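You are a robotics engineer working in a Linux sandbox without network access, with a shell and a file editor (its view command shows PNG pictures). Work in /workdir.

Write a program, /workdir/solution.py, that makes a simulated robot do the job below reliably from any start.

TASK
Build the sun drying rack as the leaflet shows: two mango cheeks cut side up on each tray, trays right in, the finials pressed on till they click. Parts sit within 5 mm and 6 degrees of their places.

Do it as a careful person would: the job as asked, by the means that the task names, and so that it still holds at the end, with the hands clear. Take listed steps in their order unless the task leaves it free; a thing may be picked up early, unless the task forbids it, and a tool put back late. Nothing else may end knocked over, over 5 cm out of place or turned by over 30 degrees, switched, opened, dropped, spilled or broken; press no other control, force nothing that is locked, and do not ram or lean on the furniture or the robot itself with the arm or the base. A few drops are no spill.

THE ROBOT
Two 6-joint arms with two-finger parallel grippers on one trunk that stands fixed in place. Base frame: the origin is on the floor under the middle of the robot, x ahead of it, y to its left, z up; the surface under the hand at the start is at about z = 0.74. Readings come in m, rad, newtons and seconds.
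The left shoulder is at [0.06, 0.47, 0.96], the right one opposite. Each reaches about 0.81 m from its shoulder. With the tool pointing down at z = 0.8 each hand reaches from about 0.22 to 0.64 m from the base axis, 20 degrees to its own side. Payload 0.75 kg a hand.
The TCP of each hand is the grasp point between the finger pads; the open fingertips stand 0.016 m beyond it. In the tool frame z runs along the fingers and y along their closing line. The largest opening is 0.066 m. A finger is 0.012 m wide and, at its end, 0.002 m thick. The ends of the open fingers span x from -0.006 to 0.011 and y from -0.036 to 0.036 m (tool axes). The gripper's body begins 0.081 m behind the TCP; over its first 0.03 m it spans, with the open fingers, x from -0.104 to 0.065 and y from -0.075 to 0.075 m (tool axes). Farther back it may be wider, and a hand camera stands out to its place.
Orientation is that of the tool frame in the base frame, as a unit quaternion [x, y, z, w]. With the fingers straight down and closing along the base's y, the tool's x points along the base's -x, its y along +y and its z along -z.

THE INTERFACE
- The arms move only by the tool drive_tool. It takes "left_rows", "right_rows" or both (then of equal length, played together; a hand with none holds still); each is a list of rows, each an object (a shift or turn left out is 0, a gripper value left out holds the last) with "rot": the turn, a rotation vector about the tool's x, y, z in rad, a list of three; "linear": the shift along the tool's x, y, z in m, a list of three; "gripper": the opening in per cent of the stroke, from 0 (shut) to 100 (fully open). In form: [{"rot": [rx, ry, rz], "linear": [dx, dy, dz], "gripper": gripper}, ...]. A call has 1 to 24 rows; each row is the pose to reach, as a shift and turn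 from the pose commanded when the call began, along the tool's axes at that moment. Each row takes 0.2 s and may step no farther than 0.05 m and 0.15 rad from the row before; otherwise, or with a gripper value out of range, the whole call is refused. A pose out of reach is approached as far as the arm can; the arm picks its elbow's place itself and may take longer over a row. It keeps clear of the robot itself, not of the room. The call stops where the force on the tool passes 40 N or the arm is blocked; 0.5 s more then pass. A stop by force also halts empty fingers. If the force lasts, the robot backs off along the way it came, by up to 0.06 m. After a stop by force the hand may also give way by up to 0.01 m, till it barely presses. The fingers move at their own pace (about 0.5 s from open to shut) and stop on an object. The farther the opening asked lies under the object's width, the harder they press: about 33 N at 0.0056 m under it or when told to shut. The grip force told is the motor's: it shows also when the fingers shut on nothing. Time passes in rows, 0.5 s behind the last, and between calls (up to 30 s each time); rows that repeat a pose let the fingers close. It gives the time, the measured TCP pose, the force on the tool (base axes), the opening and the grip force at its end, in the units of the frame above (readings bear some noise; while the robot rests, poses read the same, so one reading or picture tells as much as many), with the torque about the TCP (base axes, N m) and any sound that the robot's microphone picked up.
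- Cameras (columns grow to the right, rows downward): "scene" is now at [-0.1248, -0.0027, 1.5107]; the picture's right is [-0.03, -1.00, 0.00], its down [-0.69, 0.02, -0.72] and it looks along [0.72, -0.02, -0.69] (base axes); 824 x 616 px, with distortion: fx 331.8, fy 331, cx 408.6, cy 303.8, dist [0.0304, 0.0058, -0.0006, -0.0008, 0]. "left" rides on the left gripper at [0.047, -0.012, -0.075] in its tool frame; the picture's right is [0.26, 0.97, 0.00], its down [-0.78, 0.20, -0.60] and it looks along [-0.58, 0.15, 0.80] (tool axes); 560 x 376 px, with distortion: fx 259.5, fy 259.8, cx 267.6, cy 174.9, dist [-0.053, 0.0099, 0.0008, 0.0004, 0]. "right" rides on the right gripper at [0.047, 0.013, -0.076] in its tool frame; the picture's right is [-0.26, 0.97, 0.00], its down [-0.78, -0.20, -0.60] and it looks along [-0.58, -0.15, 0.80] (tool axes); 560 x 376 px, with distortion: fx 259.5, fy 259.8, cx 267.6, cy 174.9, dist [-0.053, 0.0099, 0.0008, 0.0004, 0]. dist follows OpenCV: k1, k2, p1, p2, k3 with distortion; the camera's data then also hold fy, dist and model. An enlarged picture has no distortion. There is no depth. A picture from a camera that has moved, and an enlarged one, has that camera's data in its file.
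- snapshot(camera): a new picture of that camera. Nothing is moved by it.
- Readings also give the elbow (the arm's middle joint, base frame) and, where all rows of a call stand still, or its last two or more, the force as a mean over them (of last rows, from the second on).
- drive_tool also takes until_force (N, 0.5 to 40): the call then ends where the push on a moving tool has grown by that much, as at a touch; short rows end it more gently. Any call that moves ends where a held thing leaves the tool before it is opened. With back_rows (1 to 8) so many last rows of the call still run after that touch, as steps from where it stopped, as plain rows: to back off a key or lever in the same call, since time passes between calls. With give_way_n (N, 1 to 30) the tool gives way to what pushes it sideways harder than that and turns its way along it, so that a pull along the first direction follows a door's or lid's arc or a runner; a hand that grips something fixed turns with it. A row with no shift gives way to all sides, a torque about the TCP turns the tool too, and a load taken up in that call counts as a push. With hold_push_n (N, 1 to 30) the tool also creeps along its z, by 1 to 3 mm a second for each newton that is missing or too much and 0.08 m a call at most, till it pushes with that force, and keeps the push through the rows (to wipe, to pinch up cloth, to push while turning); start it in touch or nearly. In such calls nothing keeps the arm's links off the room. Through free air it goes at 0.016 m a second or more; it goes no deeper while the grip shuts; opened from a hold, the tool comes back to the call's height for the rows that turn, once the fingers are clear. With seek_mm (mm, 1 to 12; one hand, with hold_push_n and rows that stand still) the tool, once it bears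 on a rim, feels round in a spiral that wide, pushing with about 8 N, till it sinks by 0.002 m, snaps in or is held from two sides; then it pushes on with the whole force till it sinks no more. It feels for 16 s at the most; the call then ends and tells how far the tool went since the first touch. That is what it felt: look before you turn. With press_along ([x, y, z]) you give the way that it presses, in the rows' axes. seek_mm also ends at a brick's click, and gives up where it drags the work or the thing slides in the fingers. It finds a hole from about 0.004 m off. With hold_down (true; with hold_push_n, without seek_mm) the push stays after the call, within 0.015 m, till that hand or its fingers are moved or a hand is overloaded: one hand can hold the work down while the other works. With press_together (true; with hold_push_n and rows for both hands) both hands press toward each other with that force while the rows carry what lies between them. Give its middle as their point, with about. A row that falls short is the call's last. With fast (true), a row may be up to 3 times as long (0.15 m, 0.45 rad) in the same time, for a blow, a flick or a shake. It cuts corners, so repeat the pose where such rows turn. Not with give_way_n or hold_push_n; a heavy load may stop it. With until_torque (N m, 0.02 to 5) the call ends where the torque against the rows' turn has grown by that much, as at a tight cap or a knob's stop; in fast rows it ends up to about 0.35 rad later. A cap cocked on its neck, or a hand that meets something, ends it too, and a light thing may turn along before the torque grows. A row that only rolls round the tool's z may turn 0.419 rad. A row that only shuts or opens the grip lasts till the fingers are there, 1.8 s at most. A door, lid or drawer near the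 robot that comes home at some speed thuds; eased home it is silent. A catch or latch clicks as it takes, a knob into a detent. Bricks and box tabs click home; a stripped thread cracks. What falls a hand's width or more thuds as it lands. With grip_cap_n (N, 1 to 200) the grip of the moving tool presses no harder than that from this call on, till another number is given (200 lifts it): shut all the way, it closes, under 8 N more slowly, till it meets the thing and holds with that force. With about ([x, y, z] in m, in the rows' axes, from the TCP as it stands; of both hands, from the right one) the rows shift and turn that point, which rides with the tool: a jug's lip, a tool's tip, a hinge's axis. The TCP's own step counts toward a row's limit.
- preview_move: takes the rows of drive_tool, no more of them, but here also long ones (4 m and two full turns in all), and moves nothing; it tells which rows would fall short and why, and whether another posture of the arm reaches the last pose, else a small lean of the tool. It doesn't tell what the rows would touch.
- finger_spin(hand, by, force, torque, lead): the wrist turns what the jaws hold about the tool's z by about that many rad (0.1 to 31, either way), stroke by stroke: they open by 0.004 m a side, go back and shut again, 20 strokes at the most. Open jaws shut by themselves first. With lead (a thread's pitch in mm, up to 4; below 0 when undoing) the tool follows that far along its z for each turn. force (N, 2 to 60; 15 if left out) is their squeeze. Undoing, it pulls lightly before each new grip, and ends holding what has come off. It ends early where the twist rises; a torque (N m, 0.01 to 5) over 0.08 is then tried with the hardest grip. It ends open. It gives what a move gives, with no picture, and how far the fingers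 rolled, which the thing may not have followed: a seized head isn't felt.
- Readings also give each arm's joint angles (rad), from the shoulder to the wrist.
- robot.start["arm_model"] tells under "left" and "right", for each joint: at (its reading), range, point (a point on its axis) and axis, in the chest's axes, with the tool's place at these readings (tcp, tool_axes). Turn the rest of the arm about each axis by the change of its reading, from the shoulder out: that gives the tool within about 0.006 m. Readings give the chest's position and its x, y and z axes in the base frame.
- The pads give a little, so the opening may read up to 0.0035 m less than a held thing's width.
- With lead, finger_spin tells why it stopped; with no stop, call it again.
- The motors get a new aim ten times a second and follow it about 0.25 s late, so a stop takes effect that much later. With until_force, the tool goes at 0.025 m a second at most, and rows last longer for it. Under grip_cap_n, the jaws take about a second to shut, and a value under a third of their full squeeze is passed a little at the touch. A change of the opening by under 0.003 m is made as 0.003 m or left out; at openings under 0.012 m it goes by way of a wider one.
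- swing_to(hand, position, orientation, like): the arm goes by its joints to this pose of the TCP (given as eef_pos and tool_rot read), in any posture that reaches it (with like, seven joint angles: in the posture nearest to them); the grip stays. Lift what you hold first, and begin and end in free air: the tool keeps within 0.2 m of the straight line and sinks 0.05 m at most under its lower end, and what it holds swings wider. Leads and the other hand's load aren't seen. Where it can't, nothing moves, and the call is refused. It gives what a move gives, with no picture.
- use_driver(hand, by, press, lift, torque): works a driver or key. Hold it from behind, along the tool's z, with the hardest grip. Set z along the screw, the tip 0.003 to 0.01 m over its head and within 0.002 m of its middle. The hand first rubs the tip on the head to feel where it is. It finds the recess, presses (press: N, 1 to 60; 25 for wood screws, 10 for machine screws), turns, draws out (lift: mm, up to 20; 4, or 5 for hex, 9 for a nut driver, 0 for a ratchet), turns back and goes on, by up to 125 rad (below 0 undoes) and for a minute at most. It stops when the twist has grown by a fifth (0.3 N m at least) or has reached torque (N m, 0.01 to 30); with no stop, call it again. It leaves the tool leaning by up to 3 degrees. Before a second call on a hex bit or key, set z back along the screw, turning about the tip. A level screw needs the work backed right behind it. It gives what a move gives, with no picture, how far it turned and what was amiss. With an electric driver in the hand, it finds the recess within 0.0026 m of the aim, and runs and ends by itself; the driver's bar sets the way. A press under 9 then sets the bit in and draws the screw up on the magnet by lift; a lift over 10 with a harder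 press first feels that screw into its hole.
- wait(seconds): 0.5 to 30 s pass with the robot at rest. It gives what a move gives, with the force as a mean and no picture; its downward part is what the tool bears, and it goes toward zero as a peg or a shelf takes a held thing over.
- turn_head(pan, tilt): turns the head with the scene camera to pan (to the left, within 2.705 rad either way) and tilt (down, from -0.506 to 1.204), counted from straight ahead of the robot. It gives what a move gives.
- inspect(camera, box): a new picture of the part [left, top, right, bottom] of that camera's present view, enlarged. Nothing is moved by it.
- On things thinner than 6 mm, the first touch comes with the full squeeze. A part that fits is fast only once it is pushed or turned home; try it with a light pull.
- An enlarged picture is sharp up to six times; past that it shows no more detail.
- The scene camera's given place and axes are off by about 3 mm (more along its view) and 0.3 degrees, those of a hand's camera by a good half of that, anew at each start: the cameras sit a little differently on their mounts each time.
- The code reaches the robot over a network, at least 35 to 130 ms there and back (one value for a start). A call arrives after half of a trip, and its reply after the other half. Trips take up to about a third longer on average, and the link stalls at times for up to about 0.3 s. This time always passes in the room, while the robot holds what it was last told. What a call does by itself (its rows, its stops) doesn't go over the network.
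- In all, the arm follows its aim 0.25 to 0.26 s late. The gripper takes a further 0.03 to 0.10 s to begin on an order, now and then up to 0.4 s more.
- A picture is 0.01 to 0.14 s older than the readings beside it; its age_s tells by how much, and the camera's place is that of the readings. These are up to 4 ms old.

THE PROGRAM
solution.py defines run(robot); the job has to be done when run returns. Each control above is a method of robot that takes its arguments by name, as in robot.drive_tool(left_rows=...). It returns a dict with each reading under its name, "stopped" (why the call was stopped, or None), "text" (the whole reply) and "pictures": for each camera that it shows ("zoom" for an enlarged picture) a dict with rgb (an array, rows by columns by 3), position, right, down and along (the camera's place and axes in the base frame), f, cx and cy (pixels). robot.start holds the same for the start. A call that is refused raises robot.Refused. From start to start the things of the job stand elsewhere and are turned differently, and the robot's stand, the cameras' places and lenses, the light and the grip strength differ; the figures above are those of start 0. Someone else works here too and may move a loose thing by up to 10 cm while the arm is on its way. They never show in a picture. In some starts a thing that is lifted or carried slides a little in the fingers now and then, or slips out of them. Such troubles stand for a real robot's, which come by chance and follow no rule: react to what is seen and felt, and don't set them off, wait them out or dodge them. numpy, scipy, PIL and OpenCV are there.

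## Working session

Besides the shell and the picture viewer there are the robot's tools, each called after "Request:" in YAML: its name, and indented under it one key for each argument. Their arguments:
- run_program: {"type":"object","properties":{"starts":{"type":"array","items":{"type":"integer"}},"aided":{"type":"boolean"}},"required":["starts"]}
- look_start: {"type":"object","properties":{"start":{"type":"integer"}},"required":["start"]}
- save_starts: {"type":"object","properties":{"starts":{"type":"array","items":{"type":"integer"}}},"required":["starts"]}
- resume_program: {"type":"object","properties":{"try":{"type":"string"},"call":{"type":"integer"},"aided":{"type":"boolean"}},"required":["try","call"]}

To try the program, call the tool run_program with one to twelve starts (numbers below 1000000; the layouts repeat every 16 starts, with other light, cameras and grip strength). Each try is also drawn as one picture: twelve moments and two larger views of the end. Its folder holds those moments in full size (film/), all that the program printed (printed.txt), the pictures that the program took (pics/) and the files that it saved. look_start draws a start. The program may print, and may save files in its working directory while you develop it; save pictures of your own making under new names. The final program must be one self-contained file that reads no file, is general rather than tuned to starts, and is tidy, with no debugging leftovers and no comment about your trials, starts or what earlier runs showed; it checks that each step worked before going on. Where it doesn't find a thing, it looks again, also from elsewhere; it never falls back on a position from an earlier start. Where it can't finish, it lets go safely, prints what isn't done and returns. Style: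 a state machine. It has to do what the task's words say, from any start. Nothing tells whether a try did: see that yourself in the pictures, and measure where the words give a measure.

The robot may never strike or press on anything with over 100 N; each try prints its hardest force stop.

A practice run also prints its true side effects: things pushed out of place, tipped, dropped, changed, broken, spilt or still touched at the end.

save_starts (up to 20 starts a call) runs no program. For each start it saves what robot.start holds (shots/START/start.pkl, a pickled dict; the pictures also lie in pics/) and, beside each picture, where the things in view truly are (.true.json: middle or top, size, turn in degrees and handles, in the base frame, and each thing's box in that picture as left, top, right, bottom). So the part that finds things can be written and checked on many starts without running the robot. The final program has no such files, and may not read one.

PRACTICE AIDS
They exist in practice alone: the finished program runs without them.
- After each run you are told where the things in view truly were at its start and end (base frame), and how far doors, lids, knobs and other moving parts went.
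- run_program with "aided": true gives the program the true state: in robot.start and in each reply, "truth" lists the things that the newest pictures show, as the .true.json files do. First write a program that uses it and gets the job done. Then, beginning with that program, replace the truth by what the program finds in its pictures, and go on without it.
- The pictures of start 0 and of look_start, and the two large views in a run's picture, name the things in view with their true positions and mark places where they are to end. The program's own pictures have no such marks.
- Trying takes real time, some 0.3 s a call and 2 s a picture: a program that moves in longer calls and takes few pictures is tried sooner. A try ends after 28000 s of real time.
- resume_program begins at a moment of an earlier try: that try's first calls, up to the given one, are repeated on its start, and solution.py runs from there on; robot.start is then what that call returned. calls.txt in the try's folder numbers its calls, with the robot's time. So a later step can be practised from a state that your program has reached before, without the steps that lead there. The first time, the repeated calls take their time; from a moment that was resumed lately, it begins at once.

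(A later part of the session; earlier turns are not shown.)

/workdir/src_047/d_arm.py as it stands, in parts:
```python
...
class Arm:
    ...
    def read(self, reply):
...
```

```bash
cd /workdir && cat src/d_arm.py
```

```text
# ---------------------------------------------------------------- moving

STROKE = 0.066
# How far each joint rests from its aim after moving up, and after moving down.
USUAL_LAG = np.array([[-0.002, -0.007, -0.007, -0.001, 0.001, -0.001], [0.003, 0.024, 0.006, 0.001, 0.005, 0.001]])
STIFFNESS = np.array([155, 260, 330, 55, 125, 50])
PRESS_FORCES = (4, 8, 12, 16, 20, 24, 27, 30)
# The spread of the joints' zero errors, and of the camera's place and turn on its mount.
ERROR_SPREAD = np.array([0.02, 0.015, 0.015, 0.04, 0.04, 0.04, 0.002, 0.002, 0.002, 0.004, 0.004, 0.004])


class Trouble(Exception):
    """A step did not go as planned. The parts given as lost are no longer where they were thought to be."""

    def __init__(self, message, *lost):
        super().__init__(message)
        self.lost = lost


def ask(robot, control, **arguments):
    try:
        return getattr(robot, control)(**arguments)
    except robot.Refused as refusal:
        raise Trouble(f"{control} was refused: {refusal}") from refusal


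def finger_balls():
    balls = []
    for back in (1, 6, 12, 19, 27, 36, 47, 60, 78):
        r, half = min(1 + 0.135 * back, 11), min(6 + 0.31 * back, 24)
        balls += [(2 + x, r, 16 - back, r + 0.5) for x in np.linspace(r * 0.7 - half, half - r * 0.7, 3)]
    return np.array(balls) / 1000


FINGER_BALLS = finger_balls()
BODY_BALLS = np.array([(x, y, -98, 19) for x in (-7, 7) for y in np.linspace(-59, 59, 6)]
                      + [(52, 0, -80, 19), (-45, 0, -125, 18), (-82, 0, -117, 31), (0, 0, -140, 36),
                         (0, 0, -195, 48)]) / 1000


def hand_balls(opening):
    finger = FINGER_BALLS + [0, opening / 2, 0, 0]
    return np.r_[finger, finger * [1, -1, 1, 1], BODY_BALLS]


def placed(T, balls):
    return np.c_[apply(T, balls[:, :3]), balls[:, 3]]


def apart(these, those):
    return (norm(these[:, None, :3] - those[:, :3], axis=2) - these[:, 3:] - those[:, 3]).min()


class Arm:
    """One arm: its readings, its calibration, what it holds, and moves that allow for the joints' friction."""

    def __init__(self, robot, hand):
        self.robot, self.hand = robot, hand
        self.errors = np.zeros(12)
        self.bias = np.eye(4)
        self.sightings = []
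        self.white = None
        self.lens = dict(robot.start["pictures"][hand], rgb=np.zeros_like(robot.start["pictures"][hand]["rgb"]))
        self.load, self.width, self.grasp = {}, 0.0, None
        self.sounds, self.snags = [], []
        self.lag, self.drift, self.heading = USUAL_LAG.copy(), np.zeros(6), np.zeros(6)
        self.read(robot.start)
        self.aim = tool_in(robot.start, hand)
        self.goal = self.q

    def read(self, reply):
        self.reply = reply
        self.opening = reply[self.hand + "_opening"]
        self.q = joints_in(reply, self.hand)
        gap = tool_in(reply, self.hand)[:3, 3] - forward(self.hand, self.q)[:3, 3]
        J = jacobian(self.hand, self.q)[:3, :3]
        self.q[:3] += 0.5 * np.linalg.solve(J.T @ J + 0.003 * np.eye(3), J.T @ gap)
        self.carry_along()

    @property
    def held(self):
        """The part in the fingers. It is the first of the load, which maps it and what rides on it to their poses in the tool."""
        return next(iter(self.load), None)

    @property
    def snapped(self):
        """Whether a finial was heard going home, and none coming off."""
        return bool(self.sounds) and "pop" not in self.sounds

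    @property
    def grip(self):
        return self.load[self.held]

    def carry_along(self):
        for part, grip in self.load.items():
            part.T = self.tool() @ grip

    def note_load(self, parts):
        self.load = {part: inv(self.tool()) @ part.T for part in parts}

    def tool(self, q=None):
        return self.bias @ forward(self.hand, (self.q if q is None else q) + self.errors[:6])

    def joints_for(self, T):
        q = inverse(self.hand, inv(self.bias) @ T)
        return None if q is None else q - self.errors[:6]

    def mount(self):
        return twist(self.errors[6:]) @ MOUNT[self.hand]

    def camera_by(self, errors, q):
        return forward(self.hand, q + errors[:6]) @ twist(errors[6:]) @ MOUNT[self.hand]

    def balls(self, q=None, opening=None):
        T, points, _ = chain(self.hand, (self.q if q is None else q) + self.errors[:6])
        forearm = points[3] + np.linspace(0.15, 1, 6)[:, None] * (points[2] - points[3])
        return np.r_[placed(self.bias @ T, hand_balls(self.opening if opening is None else opening)),
                     np.c_[forearm, np.full(6, 0.04)]]

    def dread(self, q):
        """A cost for postures like those in which the arm has been stopped."""
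        return sum(max(0, 1 - norm((q - snag) * [2, 2, 2, 0.5, 1, 0.5]) / 0.6) for snag in self.snags) * 3

    # -- calibration

    def learn(self, view):
        """Keeps a located camera pose for the calibration."""
        doubt = inv(view.information + np.eye(6)) + np.diag(np.repeat([0.0007, 0.0025], 3) ** 2)
        self.sightings.append((view.q, view.T, np.linalg.cholesky(inv(doubt)).T))

    def sway(self, q):
        """How each of the errors twists the camera."""
        camera, tool = self.camera_by(self.errors, q), forward(self.hand, q + self.errors[:6])
        J = np.c_[jacobian(self.hand, q + self.errors[:6]), np.kron(np.eye(2), tool[:3, :3])]
        J[:3] += np.cross(J[3:].T, camera[:3, 3] - tool[:3, 3]).T
        return np.kron(np.eye(2), camera[:3, :3].T) @ J

    def calibrate(self):
        information, pull = np.diag(ERROR_SPREAD ** -2), -self.errors / ERROR_SPREAD ** 2
        for q, T, weight in self.sightings:
            J, miss = weight @ self.sway(q), weight @ untwist(inv(self.camera_by(self.errors, q)) @ T)
            trust = 1 / (1 + miss @ miss / 16)
            information, pull = information + trust * J.T @ J, pull + trust * J.T @ miss
        self.errors = self.errors + np.linalg.solve(information, pull)

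    # -- motion

    def command(self, aims, opening=None, **options):
        """Sends commanded tool poses, in as many calls as they need."""
        poses, last = [], self.aim
        for aim in aims:
            step = untwist(inv(last) @ aim)
            count = int(max(norm(step[:3]) / 0.047, norm(step[3:]) / 0.143)) + 1
            poses += [between(last, aim, (k + 1) / count) for k in range(count)]
            last = aim
        for first in range(0, len(poses), 24):
            steps = [untwist(inv(self.aim) @ T) for T in poses[first:first + 24]]
            rows = [{"linear": s[:3].tolist(), "rot": s[3:].tolist()} for s in steps]
            if opening is not None:
                rows[0]["gripper"] = float(np.clip(100 * opening / STROKE, 0, 100))
            reply = ask(self.robot, "drive_tool", **{self.hand + "_rows": rows}, **options)
            self.aim = poses[first:first + 24][-1]
            self.read(reply)
            self.sounds += re.findall("snap|click|pop", reply.get("heard") or "")
            stopped = reply["stopped"] or ("out of reach" if "out of reach" in reply["text"] else "")
            if stopped:
                self.aim, self.goal, self.heading = tool_in(reply, self.hand), self.q, np.zeros(6)
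            if self.held and ("left the tool" in stopped or self.opening < self.width - 0.008):
                fallen, self.load, self.goal = list(self.load), {}, self.q
                raise Trouble(f"the {fallen[0].kind} slipped out of the fingers", *fallen)
            if stopped:
                self.snags.append(self.q)
                raise Trouble(f"the {self.hand} arm was stopped: {stopped}")

    def expected_lag(self, q):
        lag = self.lag.copy()
        lag[1, 1] += 0.025 * (np.sin(q[1] + ELBOW_KINK) - 0.6)
        return lag.mean(0) + self.heading * (lag[0] - lag[1]) / 2 + self.drift

    def follow(self, path, opening=None, free=True, **options):
        """Goes through joint angles, one to a row. In free air it learns the lag from where it ends."""
        aims = []
        for q in path:
            self.heading = np.clip(self.heading + (q - self.goal) / 0.0008, -1, 1)
            self.goal = q
            aims.append(forward(self.hand, q - self.expected_lag(q)))
        self.command(aims, opening, **options)
        if free:
            miss = np.clip(self.q - self.goal, -0.02, 0.02)
            self.drift += miss * [0.35, 0.1, 0.25, 0.5, 0.5, 0.5]
            for side, sign in enumerate((1, -1)):
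                self.lag[side] += miss * [0.15, 0.6, 0.2, 0, 0, 0] * (self.heading * sign > 0.9)

    def paced(self, corners, speed):
        """Rows along a chain of joint angles that start and end gently; speed in m/s."""
        corners = np.array(corners)
        tools = [forward(self.hand, q) for q in corners]
        steps = [untwist(inv(a) @ b) for a, b in zip(tools, tools[1:])]
        lengths = [max(norm(s[:3]), norm(s[3:]) * 0.3, np.abs(d).max() * 0.15, 1e-6)
                   for s, d in zip(steps, np.diff(corners, axis=0))]
        marks = np.r_[0, np.cumsum(lengths)]
        count = int(marks[-1] / speed / 0.2 * 1.3) + 2
        t = np.arange(1, count + 1) / count
        eased = 0.35 * t + 0.65 * t * t * (3 - 2 * t)
        return np.stack([np.interp(eased * marks[-1], marks, joint) for joint in corners.T], 1)

    def line(self, start, end, about=np.eye(4)):
        """Joint angles along a straight move of the frame about (in the tool), or None if it leaves the arm's reach."""
        a, b = start @ about, end @ about
        step = untwist(inv(a) @ b)
        count = int(max(norm(step[:3]) / 0.012, norm(step[3:]) / 0.06)) + 1
        path = [self.joints_for(between(a, b, k / count) @ inv(about)) for k in range(count + 1)]
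        path = [q for q in path[:-1][:2] if q is not None] + path[min(2, count):]
        if any(q is None for q in path) or np.abs(np.diff(path, axis=0)).max(initial=0) > 0.6:
            return None
        return path

    def slide(self, T, speed=0.06, **options):
        """Moves the tool straight to T."""
        path = self.line(self.tool(self.goal), T)
        if path is None:
            raise Trouble(f"the {self.hand} arm can't reach")
        self.follow(self.paced([self.goal, *path], speed), **options)

    def miss(self, T, about=np.eye(4), height=1.0):
        """How far the frame about (in the tool) is from where it is with the tool at T; height weighs the vertical part."""
        way = ((self.tool() - T) @ about)[:3, 3] * [1, 1, height]
        lever = min(0.06, self.held.shape.reach if self.held else 1)
        return max(norm(way), lever * norm(untwist(inv(T) @ self.tool())[3:]))

    def nudge(self, T, **options):
        """One short step to T, for which each joint sets out from where it really rests."""
        q = self.joints_for(T)
        if q is None:
            raise Trouble(f"the {self.hand} arm can't reach")
        off = q - self.q
        self.heading = np.where(np.abs(off) > [0.0012, 0.002, 0.003, 0.003, 0.003, 0.003], np.sign(off), self.heading)
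        self.goal = q
        self.follow([q], **options)

    def settle(self, T, within, about=np.eye(4), tries=3, height=1.0):
        for _ in range(tries):
            if self.miss(T, about, height) > within:
                self.nudge(T)

    def press(self, point):
        """Bears straight down at the point, harder step by step till there is a sound or the tool slides, and lets up again.

        Each joint aims beyond its place by what it yields. Returns the force that was reached and how the tool slid."""
        start, rest = self.tool(), self.goal - self.expected_lag(self.goal)
        yields = jacobian(self.hand, self.q).T @ np.r_[-EZ, np.cross(point - start[:3, 3], -EZ)] / STIFFNESS
        for force in PRESS_FORCES:
            self.command([forward(self.hand, rest + force * yields)])
            slid = apply(self.tool() @ inv(start), point) - point
            log("  pressed", force, (slid * 1e3).round(1), self.sounds, self.reply[self.hand + "_wrist_force"])
            if self.sounds or norm(slid * [1, 1, 0.6]) > 0.0033 or norm(self.reply[self.hand + "_wrist_force"]) > 32:
                break
        self.command([forward(self.hand, rest + share * force * yields) for share in (0.5, 0)])
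        if (self.tool() - start)[2, 3] > 0.02:  # The arm has backed off by itself, and taken its aim along.
            self.aim, self.goal = forward(self.hand, self.q - self.expected_lag(self.q)), self.q
        return force, slid

    def set_fingers(self, opening, force=None):
        self.command([self.aim], opening, **({} if force is None else {"grip_cap_n": force}))
```

Request:
run_program:
  starts: [208,209,210,211,212,213,214,215,218,220,221,222]

```text
start 208: the program ran to its end; ended at 1223 s after 907 calls; force stops 0; side effects: none; picture: runs/048_start208/film.png
truly, at the start (base frame, m): ladder side middle [0.575, -0.157, 0.842], turned -90.0 degrees; ladder side middle [0.575, -0.222, 0.842], turned -90.0 degrees; cane tray middle [0.572, 0.168, 0.757], turned -90.0 degrees; mango cheek middle [0.372, -0.182, 0.759], turned 0.0 degrees; mango cheek middle [0.421, -0.086, 0.759], turned 69.0 degrees; cane tray middle [0.572, 0.333, 0.757], turned -90.0 degrees; mango cheek middle [0.351, -0.283, 0.759], turned -42.0 degrees; mango cheek middle [0.456, -0.256, 0.759], turned -53.0 degrees; cane tray middle [0.41, 0.333, 0.757], turned -90.0 degrees; mango cheek middle [0.383, -0.388, 0.759], turned 6.0 degrees; mango cheek middle [0.477, -0.393, 0.759], turned 175.0 degrees; net roof middle [0.593, -0.348, 0.763], turned 97.0 degrees; red finial middle [0.375, 0.208, 0.758], turned -90.0 degrees; red finial middle [0.422, 0.209, 0.758], turned -168.0 degrees; red finial middle [0.356, 0.054, 0.758], turned -100.0 degrees; red finial middle [0.457, 0.035, 0.758], turned -112.0 degrees
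truly, at the end (base frame, m): ladder side middle [0.571, 0.043, 0.85], turned -90.0 degrees; ladder side middle [0.571, -0.076, 0.85], turned 90.0 degrees; cane tray middle [0.553, -0.016, 0.795], turned -90.0 degrees; cane tray middle [0.554, -0.016, 0.887], turned -90.0 degrees; mango cheek middle [0.571, -0.043, 0.847], turned 90.0 degrees; cane tray middle [0.553, -0.016, 0.841], turned -90.0 degrees; mango cheek middle [0.571, -0.043, 0.893], turned 91.0 degrees; mango cheek middle [0.571, 0.012, 0.893], turned -90.0 degrees; net roof middle [0.571, -0.016, 0.937], turned 90.0 degrees; red finial middle [0.525, 0.048, 0.942], turned -100.0 degrees; red finial middle [0.617, 0.048, 0.942], turned 175.0 degrees; red finial middle [0.525, -0.08, 0.942], turned -79.0 degrees; red finial middle [0.617, -0.081, 0.942], turned -129.0 degrees
The rack is built.

start 209: the program ran to its end; ended at 1141 s after 801 calls; force stops 0; side effects: none; picture: runs/048_start209/film.png
truly, at the start (base frame, m): ladder side middle [0.525, -0.157, 0.842], turned -90.0 degrees; ladder side middle [0.525, -0.222, 0.842], turned -90.0 degrees; cane tray middle [0.523, 0.168, 0.757], turned -90.0 degrees; mango cheek middle [0.322, -0.182, 0.759], turned 0.0 degrees; mango cheek middle [0.398, -0.073, 0.759], turned -43.0 degrees; cane tray middle [0.523, 0.333, 0.757], turned -90.0 degrees; mango cheek middle [0.322, -0.287, 0.759], turned 5.0 degrees; mango cheek middle [0.397, -0.287, 0.759], turned 0.0 degrees; cane tray middle [0.361, 0.333, 0.757], turned -90.0 degrees; mango cheek middle [0.322, -0.392, 0.759], turned 10.0 degrees; mango cheek middle [0.397, -0.392, 0.759], turned 5.0 degrees; net roof middle [0.559, -0.328, 0.763], turned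 9.0 degrees; red finial middle [0.325, 0.208, 0.758], turned -90.0 degrees; red finial middle [0.385, 0.208, 0.758], turned -90.0 degrees; red finial middle [0.31, 0.17, 0.758], turned 127.0 degrees; red finial middle [0.367, 0.076, 0.758], turned -106.0 degrees
truly, at the end (base frame, m): ladder side middle [0.52, 0.043, 0.85], turned -90.0 degrees; ladder side middle [0.521, -0.077, 0.851], turned 90.0 degrees; cane tray middle [0.503, -0.016, 0.795], turned -90.0 degrees; cane tray middle [0.503, -0.017, 0.887], turned -90.0 degrees; mango cheek middle [0.52, -0.043, 0.847], turned 90.0 degrees; cane tray middle [0.503, -0.016, 0.841], turned -90.0 degrees; mango cheek middle [0.518, 0.008, 0.893], turned 90.0 degrees; mango cheek middle [0.52, -0.044, 0.893], turned 91.0 degrees; net roof middle [0.521, -0.017, 0.937], turned -90.0 degrees; red finial middle [0.566, 0.048, 0.942], turned -80.0 degrees; red finial middle [0.474, 0.048, 0.942], turned -88.0 degrees; red finial middle [0.475, -0.081, 0.942], turned 130.0 degrees; red finial middle [0.567, -0.081, 0.942], turned -109.0 degrees; rack work board middle [0.44, -0.017, 0.752], turned -90.0 degrees
The rack is built.

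start 210: the program ran to its end; ended at 1098 s after 819 calls; force stops 0; side effects: none; picture: runs/048_start210/film.png
truly, at the start (base frame, m): ladder side middle [0.575, -0.157, 0.842], turned -90.0 degrees; ladder side middle [0.575, -0.222, 0.842], turned -90.0 degrees; cane tray middle [0.572, 0.168, 0.757], turned -90.0 degrees; mango cheek middle [0.359, -0.188, 0.759], turned 50.0 degrees; mango cheek middle [0.435, -0.098, 0.759], turned 93.0 degrees; cane tray middle [0.572, 0.333, 0.757], turned -90.0 degrees; mango cheek middle [0.372, -0.287, 0.759], turned 5.0 degrees; mango cheek middle [0.453, -0.25, 0.759], turned 167.0 degrees; cane tray middle [0.41, 0.333, 0.757], turned -90.0 degrees; mango cheek middle [0.372, -0.392, 0.759], turned 10.0 degrees; mango cheek middle [0.447, -0.392, 0.759], turned 5.0 degrees; net roof middle [0.609, -0.338, 0.763], turned -155.0 degrees; red finial middle [0.347, 0.187, 0.758], turned 128.0 degrees; red finial middle [0.435, 0.208, 0.758], turned -90.0 degrees; red finial middle [0.39, 0.088, 0.758], turned 93.0 degrees; red finial middle [0.414, 0.148, 0.758], turned -120.0 degrees
truly, at the end (base frame, m): ladder side middle [0.57, 0.043, 0.85], turned -90.0 degrees; ladder side middle [0.57, -0.077, 0.85], turned 90.0 degrees; cane tray middle [0.553, -0.016, 0.795], turned -90.0 degrees; cane tray middle [0.552, -0.016, 0.887], turned -90.0 degrees; mango cheek middle [0.568, 0.009, 0.847], turned 90.0 degrees; mango cheek middle [0.569, -0.044, 0.847], turned -91.0 degrees; cane tray middle [0.553, -0.017, 0.841], turned -90.0 degrees; mango cheek middle [0.568, 0.01, 0.893], turned 91.0 degrees; mango cheek middle [0.57, -0.045, 0.893], turned 90.0 degrees; net roof middle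 [0.57, -0.017, 0.937], turned -90.0 degrees; red finial middle [0.524, 0.048, 0.942], turned 141.0 degrees; red finial middle [0.616, 0.048, 0.942], turned -103.0 degrees; red finial middle [0.616, -0.082, 0.942], turned 94.0 degrees; red finial middle [0.524, -0.082, 0.942], turned -113.0 degrees
The rack is built.

start 211: the program ran to its end; ended at 1257 s after 891 calls; force stops 0; side effects: none; picture: runs/048_start211/film.png
truly, at the start (base frame, m): ladder side middle [0.525, -0.207, 0.842], turned -90.0 degrees; ladder side middle [0.525, -0.272, 0.842], turned -90.0 degrees; cane tray middle [0.523, 0.118, 0.757], turned -90.0 degrees; mango cheek middle [0.313, -0.145, 0.759], turned 142.0 degrees; mango cheek middle [0.397, -0.232, 0.759], turned -5.0 degrees; cane tray middle [0.523, 0.283, 0.757], turned -90.0 degrees; mango cheek middle [0.322, -0.337, 0.759], turned 5.0 degrees; mango cheek middle [0.402, -0.368, 0.759], turned 39.0 degrees; cane tray middle [0.361, 0.283, 0.757], turned -90.0 degrees; mango cheek middle [0.322, -0.442, 0.759], turned 10.0 degrees; mango cheek middle [0.404, -0.466, 0.759], turned -9.0 degrees; net roof middle [0.525, -0.409, 0.763], turned -90.0 degrees; red finial middle [0.294, 0.138, 0.758], turned -64.0 degrees; red finial middle [0.385, 0.158, 0.758], turned -90.0 degrees; red finial middle [0.366, -0.006, 0.758], turned -99.0 degrees; red finial middle [0.409, 0.041, 0.758], turned 80.0 degrees
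truly, at the end (base frame, m): ladder side middle [0.52, -0.007, 0.85], turned -90.0 degrees; ladder side middle [0.521, -0.127, 0.85], turned 90.0 degrees; cane tray middle [0.503, -0.067, 0.795], turned -90.0 degrees; mango cheek middle [0.523, -0.095, 0.801], turned -90.0 degrees; cane tray middle [0.503, -0.067, 0.887], turned -90.0 degrees; mango cheek middle [0.52, -0.092, 0.847], turned 91.0 degrees; cane tray middle [0.503, -0.066, 0.841], turned -90.0 degrees; mango cheek middle [0.522, -0.093, 0.893], turned 90.0 degrees; net roof middle [0.521, -0.067, 0.937], turned -90.0 degrees; red finial middle [0.474, -0.003, 0.942], turned -125.0 degrees; red finial middle [0.566, -0.003, 0.942], turned -96.0 degrees; red finial middle [0.567, -0.132, 0.942], turned -103.0 degrees; red finial middle [0.475, -0.132, 0.942], turned 77.0 degrees; rack work board middle [0.44, -0.067, 0.752], turned -90.0 degrees; rack plinth middle [0.52, -0.067, 0.76], turned -90.0 degrees
The rack is built.

start 212: the program ran to its end; ended at 1135 s after 786 calls; force stops 0; side effects: none; picture: runs/048_start212/film.png
truly, at the start (base frame, m): ladder side middle [0.525, -0.207, 0.842], turned -90.0 degrees; ladder side middle [0.525, -0.272, 0.842], turned -90.0 degrees; cane tray middle [0.523, 0.118, 0.757], turned -90.0 degrees; mango cheek middle [0.322, -0.232, 0.759], turned 0.0 degrees; mango cheek middle [0.401, -0.158, 0.759], turned 0.0 degrees; cane tray middle [0.523, 0.283, 0.757], turned -90.0 degrees; mango cheek middle [0.322, -0.337, 0.759], turned 5.0 degrees; mango cheek middle [0.397, -0.337, 0.759], turned 0.0 degrees; cane tray middle [0.361, 0.283, 0.757], turned -90.0 degrees; mango cheek middle [0.315, -0.453, 0.759],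 turned 100.0 degrees; mango cheek middle [0.418, -0.438, 0.759], turned 178.0 degrees; net roof middle [0.558, -0.388, 0.763], turned 99.0 degrees; red finial middle [0.309, 0.133, 0.758], turned 162.0 degrees; red finial middle [0.407, 0.184, 0.758], turned 17.0 degrees; red finial middle [0.369, 0.03, 0.758], turned 144.0 degrees; red finial middle [0.385, 0.098, 0.758], turned -90.0 degrees
truly, at the end (base frame, m): ladder side middle [0.52, -0.007, 0.85], turned -90.0 degrees; ladder side middle [0.521, -0.127, 0.85], turned 90.0 degrees; cane tray middle [0.503, -0.066, 0.795], turned -90.0 degrees; cane tray middle [0.503, -0.066, 0.887], turned -90.0 degrees; mango cheek middle [0.522, -0.094, 0.847], turned 90.0 degrees; cane tray middle [0.503, -0.066, 0.841], turned -90.0 degrees; mango cheek middle [0.521, -0.038, 0.893], turned -90.0 degrees; mango cheek middle [0.52, -0.093, 0.893], turned 92.0 degrees; net roof middle [0.521, -0.067, 0.937], turned 90.0 degrees; red finial middle [0.474, -0.002, 0.942], turned 168.0 degrees; red finial middle [0.566, -0.002, 0.942], turned 10.0 degrees; red finial middle [0.567, -0.132, 0.942], turned 142.0 degrees; red finial middle [0.475, -0.132, 0.942], turned -91.0 degrees; rack work board middle [0.44, -0.067, 0.752], turned -90.0 degrees; rack plinth middle [0.52, -0.067, 0.76], turned -90.0 degrees
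The rack is built.

start 213: the program ran to its end; ended at 1430 s after 993 calls; force stops 0; side effects: none; picture: runs/048_start213/film.png
truly, at the start (base frame, m): ladder side middle [0.625, -0.207, 0.842], turned -90.0 degrees; ladder side middle [0.625, -0.272, 0.842], turned -90.0 degrees; cane tray middle [0.623, 0.118, 0.757], turned -90.0 degrees; mango cheek middle [0.391, -0.181, 0.759], turned 55.0 degrees; mango cheek middle [0.497, -0.232, 0.759], turned -5.0 degrees; cane tray middle [0.623, 0.283, 0.757], turned -90.0 degrees; mango cheek middle [0.422, -0.337, 0.759], turned 5.0 degrees; mango cheek middle [0.497, -0.337, 0.759], turned 0.0 degrees; cane tray middle [0.461, 0.283, 0.757], turned -90.0 degrees; mango cheek middle [0.411, -0.435, 0.759], turned -25.0 degrees; mango cheek middle [0.497, -0.442, 0.759], turned 5.0 degrees; net roof middle [0.662, -0.411, 0.763], turned -157.0 degrees; red finial middle [0.411, 0.166, 0.758], turned -117.0 degrees; red finial middle [0.485, 0.158, 0.758], turned -90.0 degrees; red finial middle [0.447, -0.009, 0.758], turned -87.0 degrees; red finial middle [0.514, 0.065, 0.758], turned -87.0 degrees
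truly, at the end (base frame, m): ladder side middle [0.621, -0.007, 0.85], turned -90.0 degrees; ladder side middle [0.621, -0.126, 0.851], turned 90.0 degrees; cane tray middle [0.603, -0.067, 0.795], turned -90.0 degrees; mango cheek middle [0.621, -0.093, 0.801], turned 90.0 degrees; cane tray middle [0.603, -0.067, 0.887], turned -90.0 degrees; mango cheek middle [0.619, -0.095, 0.847], turned 91.0 degrees; cane tray middle [0.603, -0.067, 0.841], turned -90.0 degrees; mango cheek middle [0.621, -0.095, 0.893], turned 91.0 degrees; mango cheek middle [0.621, -0.039, 0.893], turned 90.0 degrees; net roof middle [0.621, -0.066, 0.937], turned -90.0 degrees; red finial middle [0.667, -0.002, 0.942], turned 164.0 degrees; red finial middle [0.575, -0.002, 0.942], turned -72.0 degrees; red finial middle [0.667, -0.131, 0.942], turned -87.0 degrees; red finial middle [0.575, -0.131, 0.942], turned -86.0 degrees
The rack is built.

start 214: the program ran to its end; ended at 1065 s after 782 calls; force stops 0; side effects: none; picture: runs/048_start214/film.png
truly, at the start (base frame, m): ladder side middle [0.575, -0.157, 0.842], turned -90.0 degrees; ladder side middle [0.575, -0.222, 0.842], turned -90.0 degrees; cane tray middle [0.573, 0.168, 0.757], turned -90.0 degrees; mango cheek middle [0.373, -0.15, 0.759], turned 90.0 degrees; mango cheek middle [0.447, -0.182, 0.759], turned -5.0 degrees; cane tray middle [0.573, 0.333, 0.757], turned -90.0 degrees; mango cheek middle [0.359, -0.321, 0.759], turned -95.0 degrees; mango cheek middle [0.447, -0.287, 0.759], turned 0.0 degrees; cane tray middle [0.398, 0.327, 0.757], turned -16.0 degrees; mango cheek middle [0.366, -0.405, 0.759], turned 119.0 degrees; mango cheek middle [0.447, -0.392, 0.759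], turned 5.0 degrees; net roof middle [0.603, -0.34, 0.763], turned -149.0 degrees; red finial middle [0.349, 0.215, 0.758], turned -46.0 degrees; red finial middle [0.422, 0.205, 0.758], turned 5.0 degrees; red finial middle [0.363, 0.086, 0.758], turned -24.0 degrees; red finial middle [0.427, 0.035, 0.758], turned -40.0 degrees
truly, at the end (base frame, m): ladder side middle [0.571, 0.043, 0.85], turned -90.0 degrees; ladder side middle [0.571, -0.077, 0.85], turned 90.0 degrees; cane tray middle [0.553, -0.016, 0.795], turned -90.0 degrees; mango cheek middle [0.571, -0.044, 0.801], turned 90.0 degrees; cane tray middle [0.554, -0.016, 0.887], turned -90.0 degrees; mango cheek middle [0.57, -0.043, 0.847], turned 91.0 degrees; cane tray middle [0.553, -0.016, 0.841], turned -90.0 degrees; mango cheek middle [0.57, 0.013, 0.893], turned 89.0 degrees; mango cheek middle [0.569, -0.045, 0.893], turned 91.0 degrees; net roof middle [0.57, -0.016, 0.937], turned -90.0 degrees; red finial middle [0.617, 0.048, 0.942], turned -27.0 degrees; red finial middle [0.525, 0.048, 0.942], turned 5.0 degrees; red finial middle [0.525, -0.082, 0.942], turned -16.0 degrees; red finial middle [0.617, -0.082, 0.942], turned -41.0 degrees
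The rack is built.

start 215: the program ran to its end; ended at 1104 s after 782 calls; force stops 0; side effects: none; picture: runs/048_start215/film.png
truly, at the start (base frame, m): ladder side middle [0.575, -0.157, 0.842], turned -90.0 degrees; ladder side middle [0.575, -0.222, 0.842], turned -90.0 degrees; cane tray middle [0.573, 0.168, 0.757], turned -90.0 degrees; mango cheek middle [0.372, -0.182, 0.759], turned 0.0 degrees; mango cheek middle [0.445, -0.157, 0.759], turned 151.0 degrees; cane tray middle [0.573, 0.333, 0.757], turned -90.0 degrees; mango cheek middle [0.372, -0.287, 0.759], turned 5.0 degrees; mango cheek middle [0.447, -0.287, 0.759], turned 0.0 degrees; cane tray middle [0.411, 0.333, 0.757], turned -90.0 degrees; mango cheek middle [0.372, -0.392, 0.759], turned 10.0 degrees; mango cheek middle [0.447, -0.392, 0.759], turned 5.0 degrees; net roof middle [0.596, -0.357, 0.763], turned -3.0 degrees; red finial middle [0.392, 0.207, 0.758], turned 8.0 degrees; red finial middle [0.432, 0.218, 0.758], turned 17.0 degrees; red finial middle [0.373, 0.074, 0.758], turned 77.0 degrees; red finial middle [0.428, 0.049, 0.758], turned 168.0 degrees
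truly, at the end (base frame, m): ladder side middle [0.57, 0.043, 0.85], turned -90.0 degrees; ladder side middle [0.57, -0.077, 0.85], turned 90.0 degrees; cane tray middle [0.553, -0.016, 0.795], turned -90.0 degrees; cane tray middle [0.553, -0.017, 0.887], turned -90.0 degrees; mango cheek middle [0.569, 0.01, 0.847], turned 91.0 degrees; mango cheek middle [0.569, -0.046, 0.847], turned 91.0 degrees; cane tray middle [0.553, -0.017, 0.841], turned -90.0 degrees; mango cheek middle [0.569, 0.011, 0.893], turned 91.0 degrees; mango cheek middle [0.571, -0.045, 0.893], turned 92.0 degrees; net roof middle [0.57, -0.017, 0.937], turned -90.0 degrees; red finial middle [0.524, 0.048, 0.942], turned -3.0 degrees; red finial middle [0.616, 0.048, 0.942], turned 50.0 degrees; red finial middle [0.616, -0.082, 0.942], turned 57.0 degrees; red finial middle [0.524, -0.082, 0.942], turned 174.0 degrees
The rack is built.

start 218: the program ran to its end; ended at 1224 s after 843 calls; force stops 0; side effects: none; picture: runs/048_start218/film.png
truly, at the start (base frame, m): ladder side middle [0.575, -0.207, 0.842], turned -90.0 degrees; ladder side middle [0.575, -0.272, 0.842], turned -90.0 degrees; cane tray middle [0.573, 0.118, 0.757], turned -90.0 degrees; mango cheek middle [0.386, -0.132, 0.759], turned -37.0 degrees; mango cheek middle [0.452, -0.24, 0.759], turned 129.0 degrees; cane tray middle [0.573, 0.283, 0.757], turned -90.0 degrees; mango cheek middle [0.372, -0.337, 0.759], turned 5.0 degrees; mango cheek middle [0.447, -0.337, 0.759], turned 0.0 degrees; cane tray middle [0.411, 0.283, 0.757], turned -90.0 degrees; mango cheek middle [0.372, -0.442, 0.759], turned 10.0 degrees; mango cheek middle [0.447, -0.442, 0.759], turned 5.0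 degrees; net roof middle [0.585, -0.417, 0.763], turned 44.0 degrees; red finial middle [0.391, 0.154, 0.758], turned 37.0 degrees; red finial middle [0.433, 0.181, 0.758], turned 96.0 degrees; red finial middle [0.375, 0.098, 0.758], turned -90.0 degrees; red finial middle [0.407, 0.039, 0.758], turned -84.0 degrees
truly, at the end (base frame, m): ladder side middle [0.571, -0.007, 0.85], turned -90.0 degrees; ladder side middle [0.57, -0.127, 0.85], turned 90.0 degrees; cane tray middle [0.553, -0.066, 0.795], turned -90.0 degrees; mango cheek middle [0.571, -0.094, 0.801], turned -89.0 degrees; cane tray middle [0.553, -0.066, 0.887], turned -90.0 degrees; mango cheek middle [0.571, -0.095, 0.847], turned 89.0 degrees; cane tray middle [0.553, -0.066, 0.841], turned -90.0 degrees; mango cheek middle [0.572, -0.04, 0.893], turned 90.0 degrees; mango cheek middle [0.569, -0.094, 0.893], turned 88.0 degrees; net roof middle [0.57, -0.067, 0.937], turned 90.0 degrees; red finial middle [0.525, -0.002, 0.942], turned 26.0 degrees; red finial middle [0.617, -0.002, 0.942], turned 121.0 degrees; red finial middle [0.524, -0.131, 0.942], turned -84.0 degrees; red finial middle [0.616, -0.132, 0.942], turned -102.0 degrees; rack work board middle [0.49, -0.067, 0.752], turned -90.0 degrees; rack plinth middle [0.57, -0.067, 0.76], turned -90.0 degrees
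The rack is built.

start 220: the program ran to its end; ended at 1127 s after 791 calls; force stops 0; side effects: none; picture: runs/048_start220/film.png
truly, at the start (base frame, m): ladder side middle [0.575, -0.157, 0.842], turned -90.0 degrees; ladder side middle [0.575, -0.222, 0.842], turned -90.0 degrees; cane tray middle [0.573, 0.168, 0.757], turned -90.0 degrees; mango cheek middle [0.419, -0.067, 0.759], turned -78.0 degrees; mango cheek middle [0.438, -0.16, 0.759], turned -63.0 degrees; cane tray middle [0.573, 0.333, 0.757], turned -90.0 degrees; mango cheek middle [0.372, -0.287, 0.759], turned 5.0 degrees; mango cheek middle [0.447, -0.287, 0.759], turned 0.0 degrees; cane tray middle [0.411, 0.333, 0.757], turned -90.0 degrees; mango cheek middle [0.372, -0.392, 0.759], turned 10.0 degrees; mango cheek middle [0.447, -0.392, 0.759], turned 5.0 degrees; net roof middle [0.575, -0.359, 0.763], turned -90.0 degrees; red finial middle [0.375, 0.208, 0.758], turned -90.0 degrees; red finial middle [0.455, 0.237, 0.758], turned -58.0 degrees; red finial middle [0.381, 0.083, 0.758], turned 162.0 degrees; red finial middle [0.462, 0.123, 0.758], turned 39.0 degrees
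truly, at the end (base frame, m): ladder side middle [0.57, 0.043, 0.85], turned -90.0 degrees; ladder side middle [0.57, -0.076, 0.851], turned 90.0 degrees; cane tray middle [0.553, -0.016, 0.795], turned -90.0 degrees; mango cheek middle [0.57, -0.046, 0.801], turned -91.0 degrees; cane tray middle [0.553, -0.016, 0.887], turned -90.0 degrees; mango cheek middle [0.57, -0.045, 0.847], turned 92.0 degrees; cane tray middle [0.553, -0.016, 0.841], turned -90.0 degrees; mango cheek middle [0.569, 0.011, 0.893], turned 91.0 degrees; mango cheek middle [0.572, -0.042, 0.893], turned 91.0 degrees; net roof middle [0.571, -0.016, 0.937], turned -90.0 degrees; red finial middle [0.524, 0.048, 0.942], turned -81.0 degrees; red finial middle [0.616, 0.048, 0.942], turned -70.0 degrees; red finial middle [0.616, -0.08, 0.942], turned 174.0 degrees; red finial middle [0.524, -0.08, 0.942], turned 49.0 degrees
The rack is built.

start 221: the program ran to its end; ended at 1202 s after 860 calls; force stops 0; side effects: none; picture: runs/048_start221/film.png
truly, at the start (base frame, m): ladder side middle [0.525, -0.207, 0.842], turned -90.0 degrees; ladder side middle [0.525, -0.272, 0.842], turned -90.0 degrees; cane tray middle [0.523, 0.118, 0.757], turned -90.0 degrees; mango cheek middle [0.328, -0.162, 0.759], turned -173.0 degrees; mango cheek middle [0.414, -0.187, 0.759], turned -178.0 degrees; cane tray middle [0.56, 0.281, 0.757], turned 16.0 degrees; mango cheek middle [0.322, -0.337, 0.759], turned 5.0 degrees; mango cheek middle [0.397, -0.337, 0.759], turned 0.0 degrees; cane tray middle [0.361, 0.283, 0.757], turned -90.0 degrees; mango cheek middle [0.322, -0.442, 0.759], turned 10.0 degrees; mango cheek middle [0.409, -0.442, 0.759], turned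 -162.0 degrees; net roof middle [0.584, -0.391, 0.763], turned 104.0 degrees; red finial middle [0.331, 0.174, 0.758], turned 176.0 degrees; red finial middle [0.371, 0.144, 0.758], turned 149.0 degrees; red finial middle [0.311, 0.071, 0.758], turned 97.0 degrees; red finial middle [0.418, -0.002, 0.758], turned -43.0 degrees
truly, at the end (base frame, m): ladder side middle [0.521, -0.007, 0.85], turned -90.0 degrees; ladder side middle [0.521, -0.126, 0.851], turned 90.0 degrees; cane tray middle [0.502, -0.066, 0.795], turned -89.0 degrees; cane tray middle [0.503, -0.066, 0.887], turned -90.0 degrees; mango cheek middle [0.518, -0.094, 0.847], turned 90.0 degrees; cane tray middle [0.503, -0.066, 0.841], turned -90.0 degrees; mango cheek middle [0.52, -0.038, 0.893], turned 90.0 degrees; mango cheek middle [0.52, -0.093, 0.893], turned -91.0 degrees; net roof middle [0.521, -0.066, 0.937], turned 90.0 degrees; red finial middle [0.567, -0.002, 0.942], turned -139.0 degrees; red finial middle [0.475, -0.002, 0.942], turned 151.0 degrees; red finial middle [0.475, -0.131, 0.942], turned 101.0 degrees; red finial middle [0.567, -0.131, 0.942], turned -62.0 degrees; rack work board middle [0.44, -0.067, 0.752], turned -90.0 degrees; rack plinth middle [0.52, -0.067, 0.76], turned -90.0 degrees
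The rack is built.

start 222: the program ran to its end; ended at 1128 s after 806 calls; force stops 0; side effects: none; picture: runs/048_start222/film.png
truly, at the start (base frame, m): ladder side middle [0.525, -0.207, 0.842], turned -90.0 degrees; ladder side middle [0.525, -0.272, 0.842], turned -90.0 degrees; cane tray middle [0.523, 0.118, 0.757], turned -90.0 degrees; mango cheek middle [0.306, -0.203, 0.759], turned 60.0 degrees; mango cheek middle [0.401, -0.113, 0.759], turned -20.0 degrees; cane tray middle [0.523, 0.283, 0.757], turned -90.0 degrees; mango cheek middle [0.322, -0.337, 0.759], turned 5.0 degrees; mango cheek middle [0.397, -0.337, 0.759], turned 0.0 degrees; cane tray middle [0.331, 0.273, 0.757], turned -11.0 degrees; mango cheek middle [0.322, -0.442, 0.759], turned 10.0 degrees; mango cheek middle [0.397, -0.442, 0.759], turned 5.0 degrees; net roof middle [0.564, -0.396, 0.763], turned 20.0 degrees; red finial middle [0.321, 0.143, 0.758], turned 145.0 degrees; red finial middle [0.373, 0.165, 0.758], turned -153.0 degrees; red finial middle [0.342, 0.023, 0.758], turned 46.0 degrees; red finial middle [0.367, 0.104, 0.758], turned 140.0 degrees
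truly, at the end (base frame, m): ladder side middle [0.521, -0.007, 0.85], turned -90.0 degrees; ladder side middle [0.521, -0.127, 0.85], turned 90.0 degrees; cane tray middle [0.503, -0.066, 0.795], turned -90.0 degrees; mango cheek middle [0.522, -0.039, 0.801], turned 89.0 degrees; mango cheek middle [0.522, -0.093, 0.801], turned -91.0 degrees; cane tray middle [0.503, -0.067, 0.887], turned -90.0 degrees; mango cheek middle [0.521, -0.04, 0.847], turned 90.0 degrees; mango cheek middle [0.52, -0.094, 0.847], turned 90.0 degrees; cane tray middle [0.503, -0.067, 0.841], turned -90.0 degrees; mango cheek middle [0.519, -0.041, 0.893], turned 90.0 degrees; mango cheek middle [0.52, -0.094, 0.893], turned 89.0 degrees; net roof middle [0.521, -0.067, 0.937], turned 90.0 degrees; red finial middle [0.475, -0.002, 0.942], turned 149.0 degrees; red finial middle [0.567, -0.002, 0.942], turned 173.0 degrees; red finial middle [0.567, -0.132, 0.942], turned 39.0 degrees; red finial middle [0.475, -0.132, 0.942], turned 138.0 degrees
The rack is built.
```

```bash
cd /workdir; cmp solution.py runs/048_start208/solution.py && echo same; ls runs/048_start213; head -3 runs/048_start213/calls.txt; for d in runs/048_start*; do echo "$d $(awk '{$1="";$2="";$3="";print}' $d/calls.txt | sort | uniq -c | tr -s ' \n' ' ')"; done; ls runs/048_start213/pics | tail -12; cat runs/048_start213/printed.txt
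```

```text
same
calls.txt
film
film.png
pics
printed.txt
solution.py
1 3.6 s drive_tool
2 5.7 s drive_tool
3 8.0 s drive_tool
runs/048_start208  611 drive_tool 121 inspect 175 snapshot 
runs/048_start209  539 drive_tool 104 inspect 158 snapshot 
runs/048_start210  556 drive_tool 106 inspect 157 snapshot 
runs/048_start211  600 drive_tool 117 inspect 174 snapshot 
runs/048_start212  528 drive_tool 103 inspect 155 snapshot 
runs/048_start213  690 drive_tool 122 inspect 181 snapshot 
runs/048_start214  518 drive_tool 106 inspect 158 snapshot 
runs/048_start215  528 drive_tool 100 inspect 154 snapshot 
runs/048_start218  557 drive_tool 116 inspect 170 snapshot 
runs/048_start220  529 drive_tool 103 inspect 159 snapshot 
runs/048_start221  562 drive_tool 121 inspect 177 snapshot 
runs/048_start222  539 drive_tool 106 inspect 161 snapshot 
971_zoom.json
971_zoom.png
972_right.json
972_right.png
975_zoom.json
975_zoom.png
976_right.json
976_right.png
980_right.json
980_right.png
993_left.json
993_left.png
The rack is built.
```

```bash
cd /workdir && python3 - <<'EOF'
import glob,re,cv2,numpy as np
for d in sorted(glob.glob('runs/048_start*')):
    p=sorted(glob.glob(d+'/pics/*.png'),key=lambda f:int(f.split('/')[-1].split('_')[0]))
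    print(d[-3:],len(p),[f.split('/')[-1][:-4] for f in p[-8:]], open(d+'/calls.txt').read().split('\n')[-2])
EOF
ls runs/048_start213/film; ls runs/048_start213/pics | grep png | sort -n | tr '\n' ' '
```

```text
208 299 ['937_left', '940_zoom', '941_left', '944_right', '955_zoom', '957_zoom', '960_zoom', '962_zoom'] 907 1222.8 s drive_tool
209 265 ['829_left', '832_zoom', '833_left', '836_right', '848_zoom', '850_zoom', '853_zoom', '856_zoom'] 801 1141.4 s drive_tool
210 266 ['844_left', '847_zoom', '848_left', '851_right', '865_zoom', '867_zoom', '870_zoom', '873_zoom'] 819 1098.4 s drive_tool
211 294 ['921_right', '924_zoom', '925_right', '928_right', '940_zoom', '942_zoom', '945_zoom', '948_zoom'] 891 1256.6 s drive_tool
212 261 ['812_left', '815_zoom', '816_left', '819_right', '832_zoom', '834_zoom', '838_zoom', '840_zoom'] 786 1134.6 s drive_tool
213 306 ['1021_left', '1024_zoom', '1025_left', '1028_left', '1045_zoom', '1047_zoom', '1050_zoom', '1052_zoom'] 993 1430.0 s drive_tool
214 267 ['803_left', '806_zoom', '807_left', '810_right', '828_zoom', '830_zoom', '833_zoom', '835_zoom'] 782 1064.6 s drive_tool
215 257 ['809_left', '812_zoom', '813_left', '816_right', '829_zoom', '831_zoom', '834_zoom', '836_zoom'] 782 1103.4 s drive_tool
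218 289 ['870_right', '873_zoom', '874_right', '877_right', '892_zoom', '894_zoom', '898_zoom', '900_zoom'] 843 1223.8 s drive_tool
220 265 ['819_left', '822_zoom', '823_left', '826_left', '838_zoom', '840_zoom', '843_zoom', '845_zoom'] 791 1127.3 s drive_tool
221 301 ['889_left', '892_zoom', '893_left', '896_right', '908_zoom', '910_zoom', '913_zoom', '915_zoom'] 860 1202.5 s drive_tool
222 270 ['837_right', '840_zoom', '841_right', '844_right', '853_zoom', '855_zoom', '858_zoom', '860_zoom'] 806 1128.2 s drive_tool
00_0s.png
01_36s.png
02_85s.png
03_157s.png
04_225s.png
05_355s.png
06_488s.png
07_753s.png
08_880s.png
09_1031s.png
10_1268s.png
11_1430s.png
000_left.png 000_right.png 000_scene.png 005_left.png 008_left.png 010_left.png 013_left.png 015_left.png 018_left.png 022_left.png 024_left.png 027_left.png 029_left.png 032_left.png 034_left.png 038_right.png 040_right.png 043_right.png 045_right.png 048_right.png 050_right.png 053_right.png 055_right.png 058_right.png 060_right.png 065_right.png 067_right.png 072_right.png 081_zoom.png 084_zoom.png 085_right.png 090_zoom.png 091_right.png 093_zoom.png 094_right.png 099_zoom.png 100_right.png 103_right.png 113_right.png 132_zoom.png 134_zoom.png 135_right.png 140_zoom.png 141_right.png 146_zoom.png 147_right.png 150_zoom.png 151_right.png 155_zoom.png 156_right.png 161_zoom.png 163_zoom.png 167_zoom.png 169_zoom.png 171_left.png 179_zoom.png 181_left.png 186_left.png 189_left.png 195_zoom.png 199_left.png 207_left.png 212_right.png 219_zoom.png 223_right.png 229_right.png 231_right.png 241_zoom.png 244_zoom.png 245_right.png 248_zoom.png 249_right.png 251_zoom.png 252_right.png 254_zoom.png 255_right.png 257_zoom.png 258_right.png 260_zoom.png 261_right.png 264_zoom.png 265_right.png 268_zoom.png 270_right.png 279_right.png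 288_right.png 291_right.png 298_right.png 306_right.png 308_right.png 320_right.png 326_right.png 328_right.png 338_zoom.png 340_zoom.png 341_right.png 346_zoom.png 347_right.png 352_zoom.png 353_right.png 359_zoom.png 360_right.png 365_zoom.png 366_right.png 371_zoom.png 372_right.png 374_zoom.png 375_right.png 377_zoom.png 378_right.png 380_zoom.png 381_right.png 384_zoom.png 385_right.png 388_left.png 395_zoom.png 398_left.png 405_left.png 410_right.png 417_zoom.png 422_right.png 428_right.png 430_right.png 438_zoom.png 440_zoom.png 441_right.png 445_zoom.png 446_right.png 449_zoom.png 450_right.png 452_zoom.png 453_right.png 455_zoom.png 456_right.png 458_zoom.png 459_right.png 461_zoom.png 462_right.png 465_zoom.png 466_right.png 468_zoom.png 471_right.png 480_right.png 486_right.png 488_right.png 496_right.png 503_right.png 507_right.png 515_right.png 524_right.png 526_right.png 535_zoom.png 537_zoom.png 538_right.png 542_zoom.png 543_right.png 545_zoom.png 546_right.png 548_zoom.png 549_right.png 551_zoom.png 552_right.png 556_zoom.png 557_right.png 559_left.png 562_zoom.png 564_zoom.png 567_zoom.png 569_zoom.png 572_zoom.png 575_zoom.png 578_zoom.png 580_zoom.png 582_left.png 590_zoom.png 593_left.png 601_left.png 604_right.png 612_zoom.png 614_right.png 621_right.png 623_right.png 631_zoom.png 633_zoom.png 634_right.png 639_zoom.png 640_right.png 645_zoom.png 646_right.png 650_zoom.png 651_right.png 653_zoom.png 654_right.png 656_zoom.png 657_right.png 659_zoom.png 660_right.png 663_zoom.png 664_right.png 666_zoom.png 669_right.png 679_right.png 685_right.png 687_right.png 695_right.png 703_right.png 706_right.png 714_right.png 721_right.png 724_right.png 732_zoom.png 734_zoom.png 735_right.png 741_zoom.png 742_right.png 744_zoom.png 745_right.png 747_zoom.png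 748_right.png 750_zoom.png 751_right.png 753_zoom.png 754_right.png 757_zoom.png 758_right.png 760_right.png 768_zoom.png 771_right.png 779_right.png 783_right.png 792_zoom.png 793_right.png 798_zoom.png 799_right.png 801_zoom.png 802_right.png 804_zoom.png 805_right.png 807_zoom.png 808_right.png 810_zoom.png 811_right.png 816_zoom.png 817_right.png 819_right.png 829_zoom.png 830_right.png 835_zoom.png 836_right.png 838_zoom.png 839_right.png 841_zoom.png 842_right.png 845_zoom.png 846_right.png 848_right.png 860_left.png 870_left.png 878_left.png 880_left.png 888_zoom.png 889_left.png 891_zoom.png 892_left.png 894_zoom.png 895_left.png 897_zoom.png 898_left.png 901_zoom.png 902_left.png 905_left.png 927_zoom.png 930_zoom.png 933_zoom.png 935_zoom.png 937_right.png 951_right.png 959_zoom.png 960_right.png 963_zoom.png 964_right.png 968_zoom.png 969_right.png 971_zoom.png 972_right.png 975_zoom.png 976_right.png 980_right.png 993_left.png 1002_zoom.png 1003_left.png 1008_zoom.png 1009_left.png 1014_zoom.png 1015_left.png 1017_zoom.png 1018_left.png 1020_zoom.png 1021_left.png 1024_zoom.png 1025_left.png 1028_left.png 1045_zoom.png 1047_zoom.png 1050_zoom.png 1052_zoom.png 
```

```bash
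cd /workdir && python3 - <<'EOF'
import glob,re,cv2,numpy as np
ims=[]
for d in sorted(glob.glob('runs/048_start*')):
    p=sorted(glob.glob(d+'/pics/*.png'),key=lambda f:int(f.split('/')[-1].split('_')[0]))
    im=np.ascontiguousarray(np.rot90(cv2.imread(p[-4]),2)); h,w=im.shape[:2]
    im=cv2.resize(im,(560,int(h*560/w)))[:, 70:490]
    im=np.clip(255*(im/255.)**0.75,0,255).astype(np.uint8)
    cv2.putText(im,d[-3:],(5,22),0,.7,(0,0,255),2); ims.append(im[:376])
cv2.imwrite('pics/final048.png',np.vstack([np.hstack(ims[k:k+4]) for k in (0,4,8)]))
EOF
```

```text
(no output)
```

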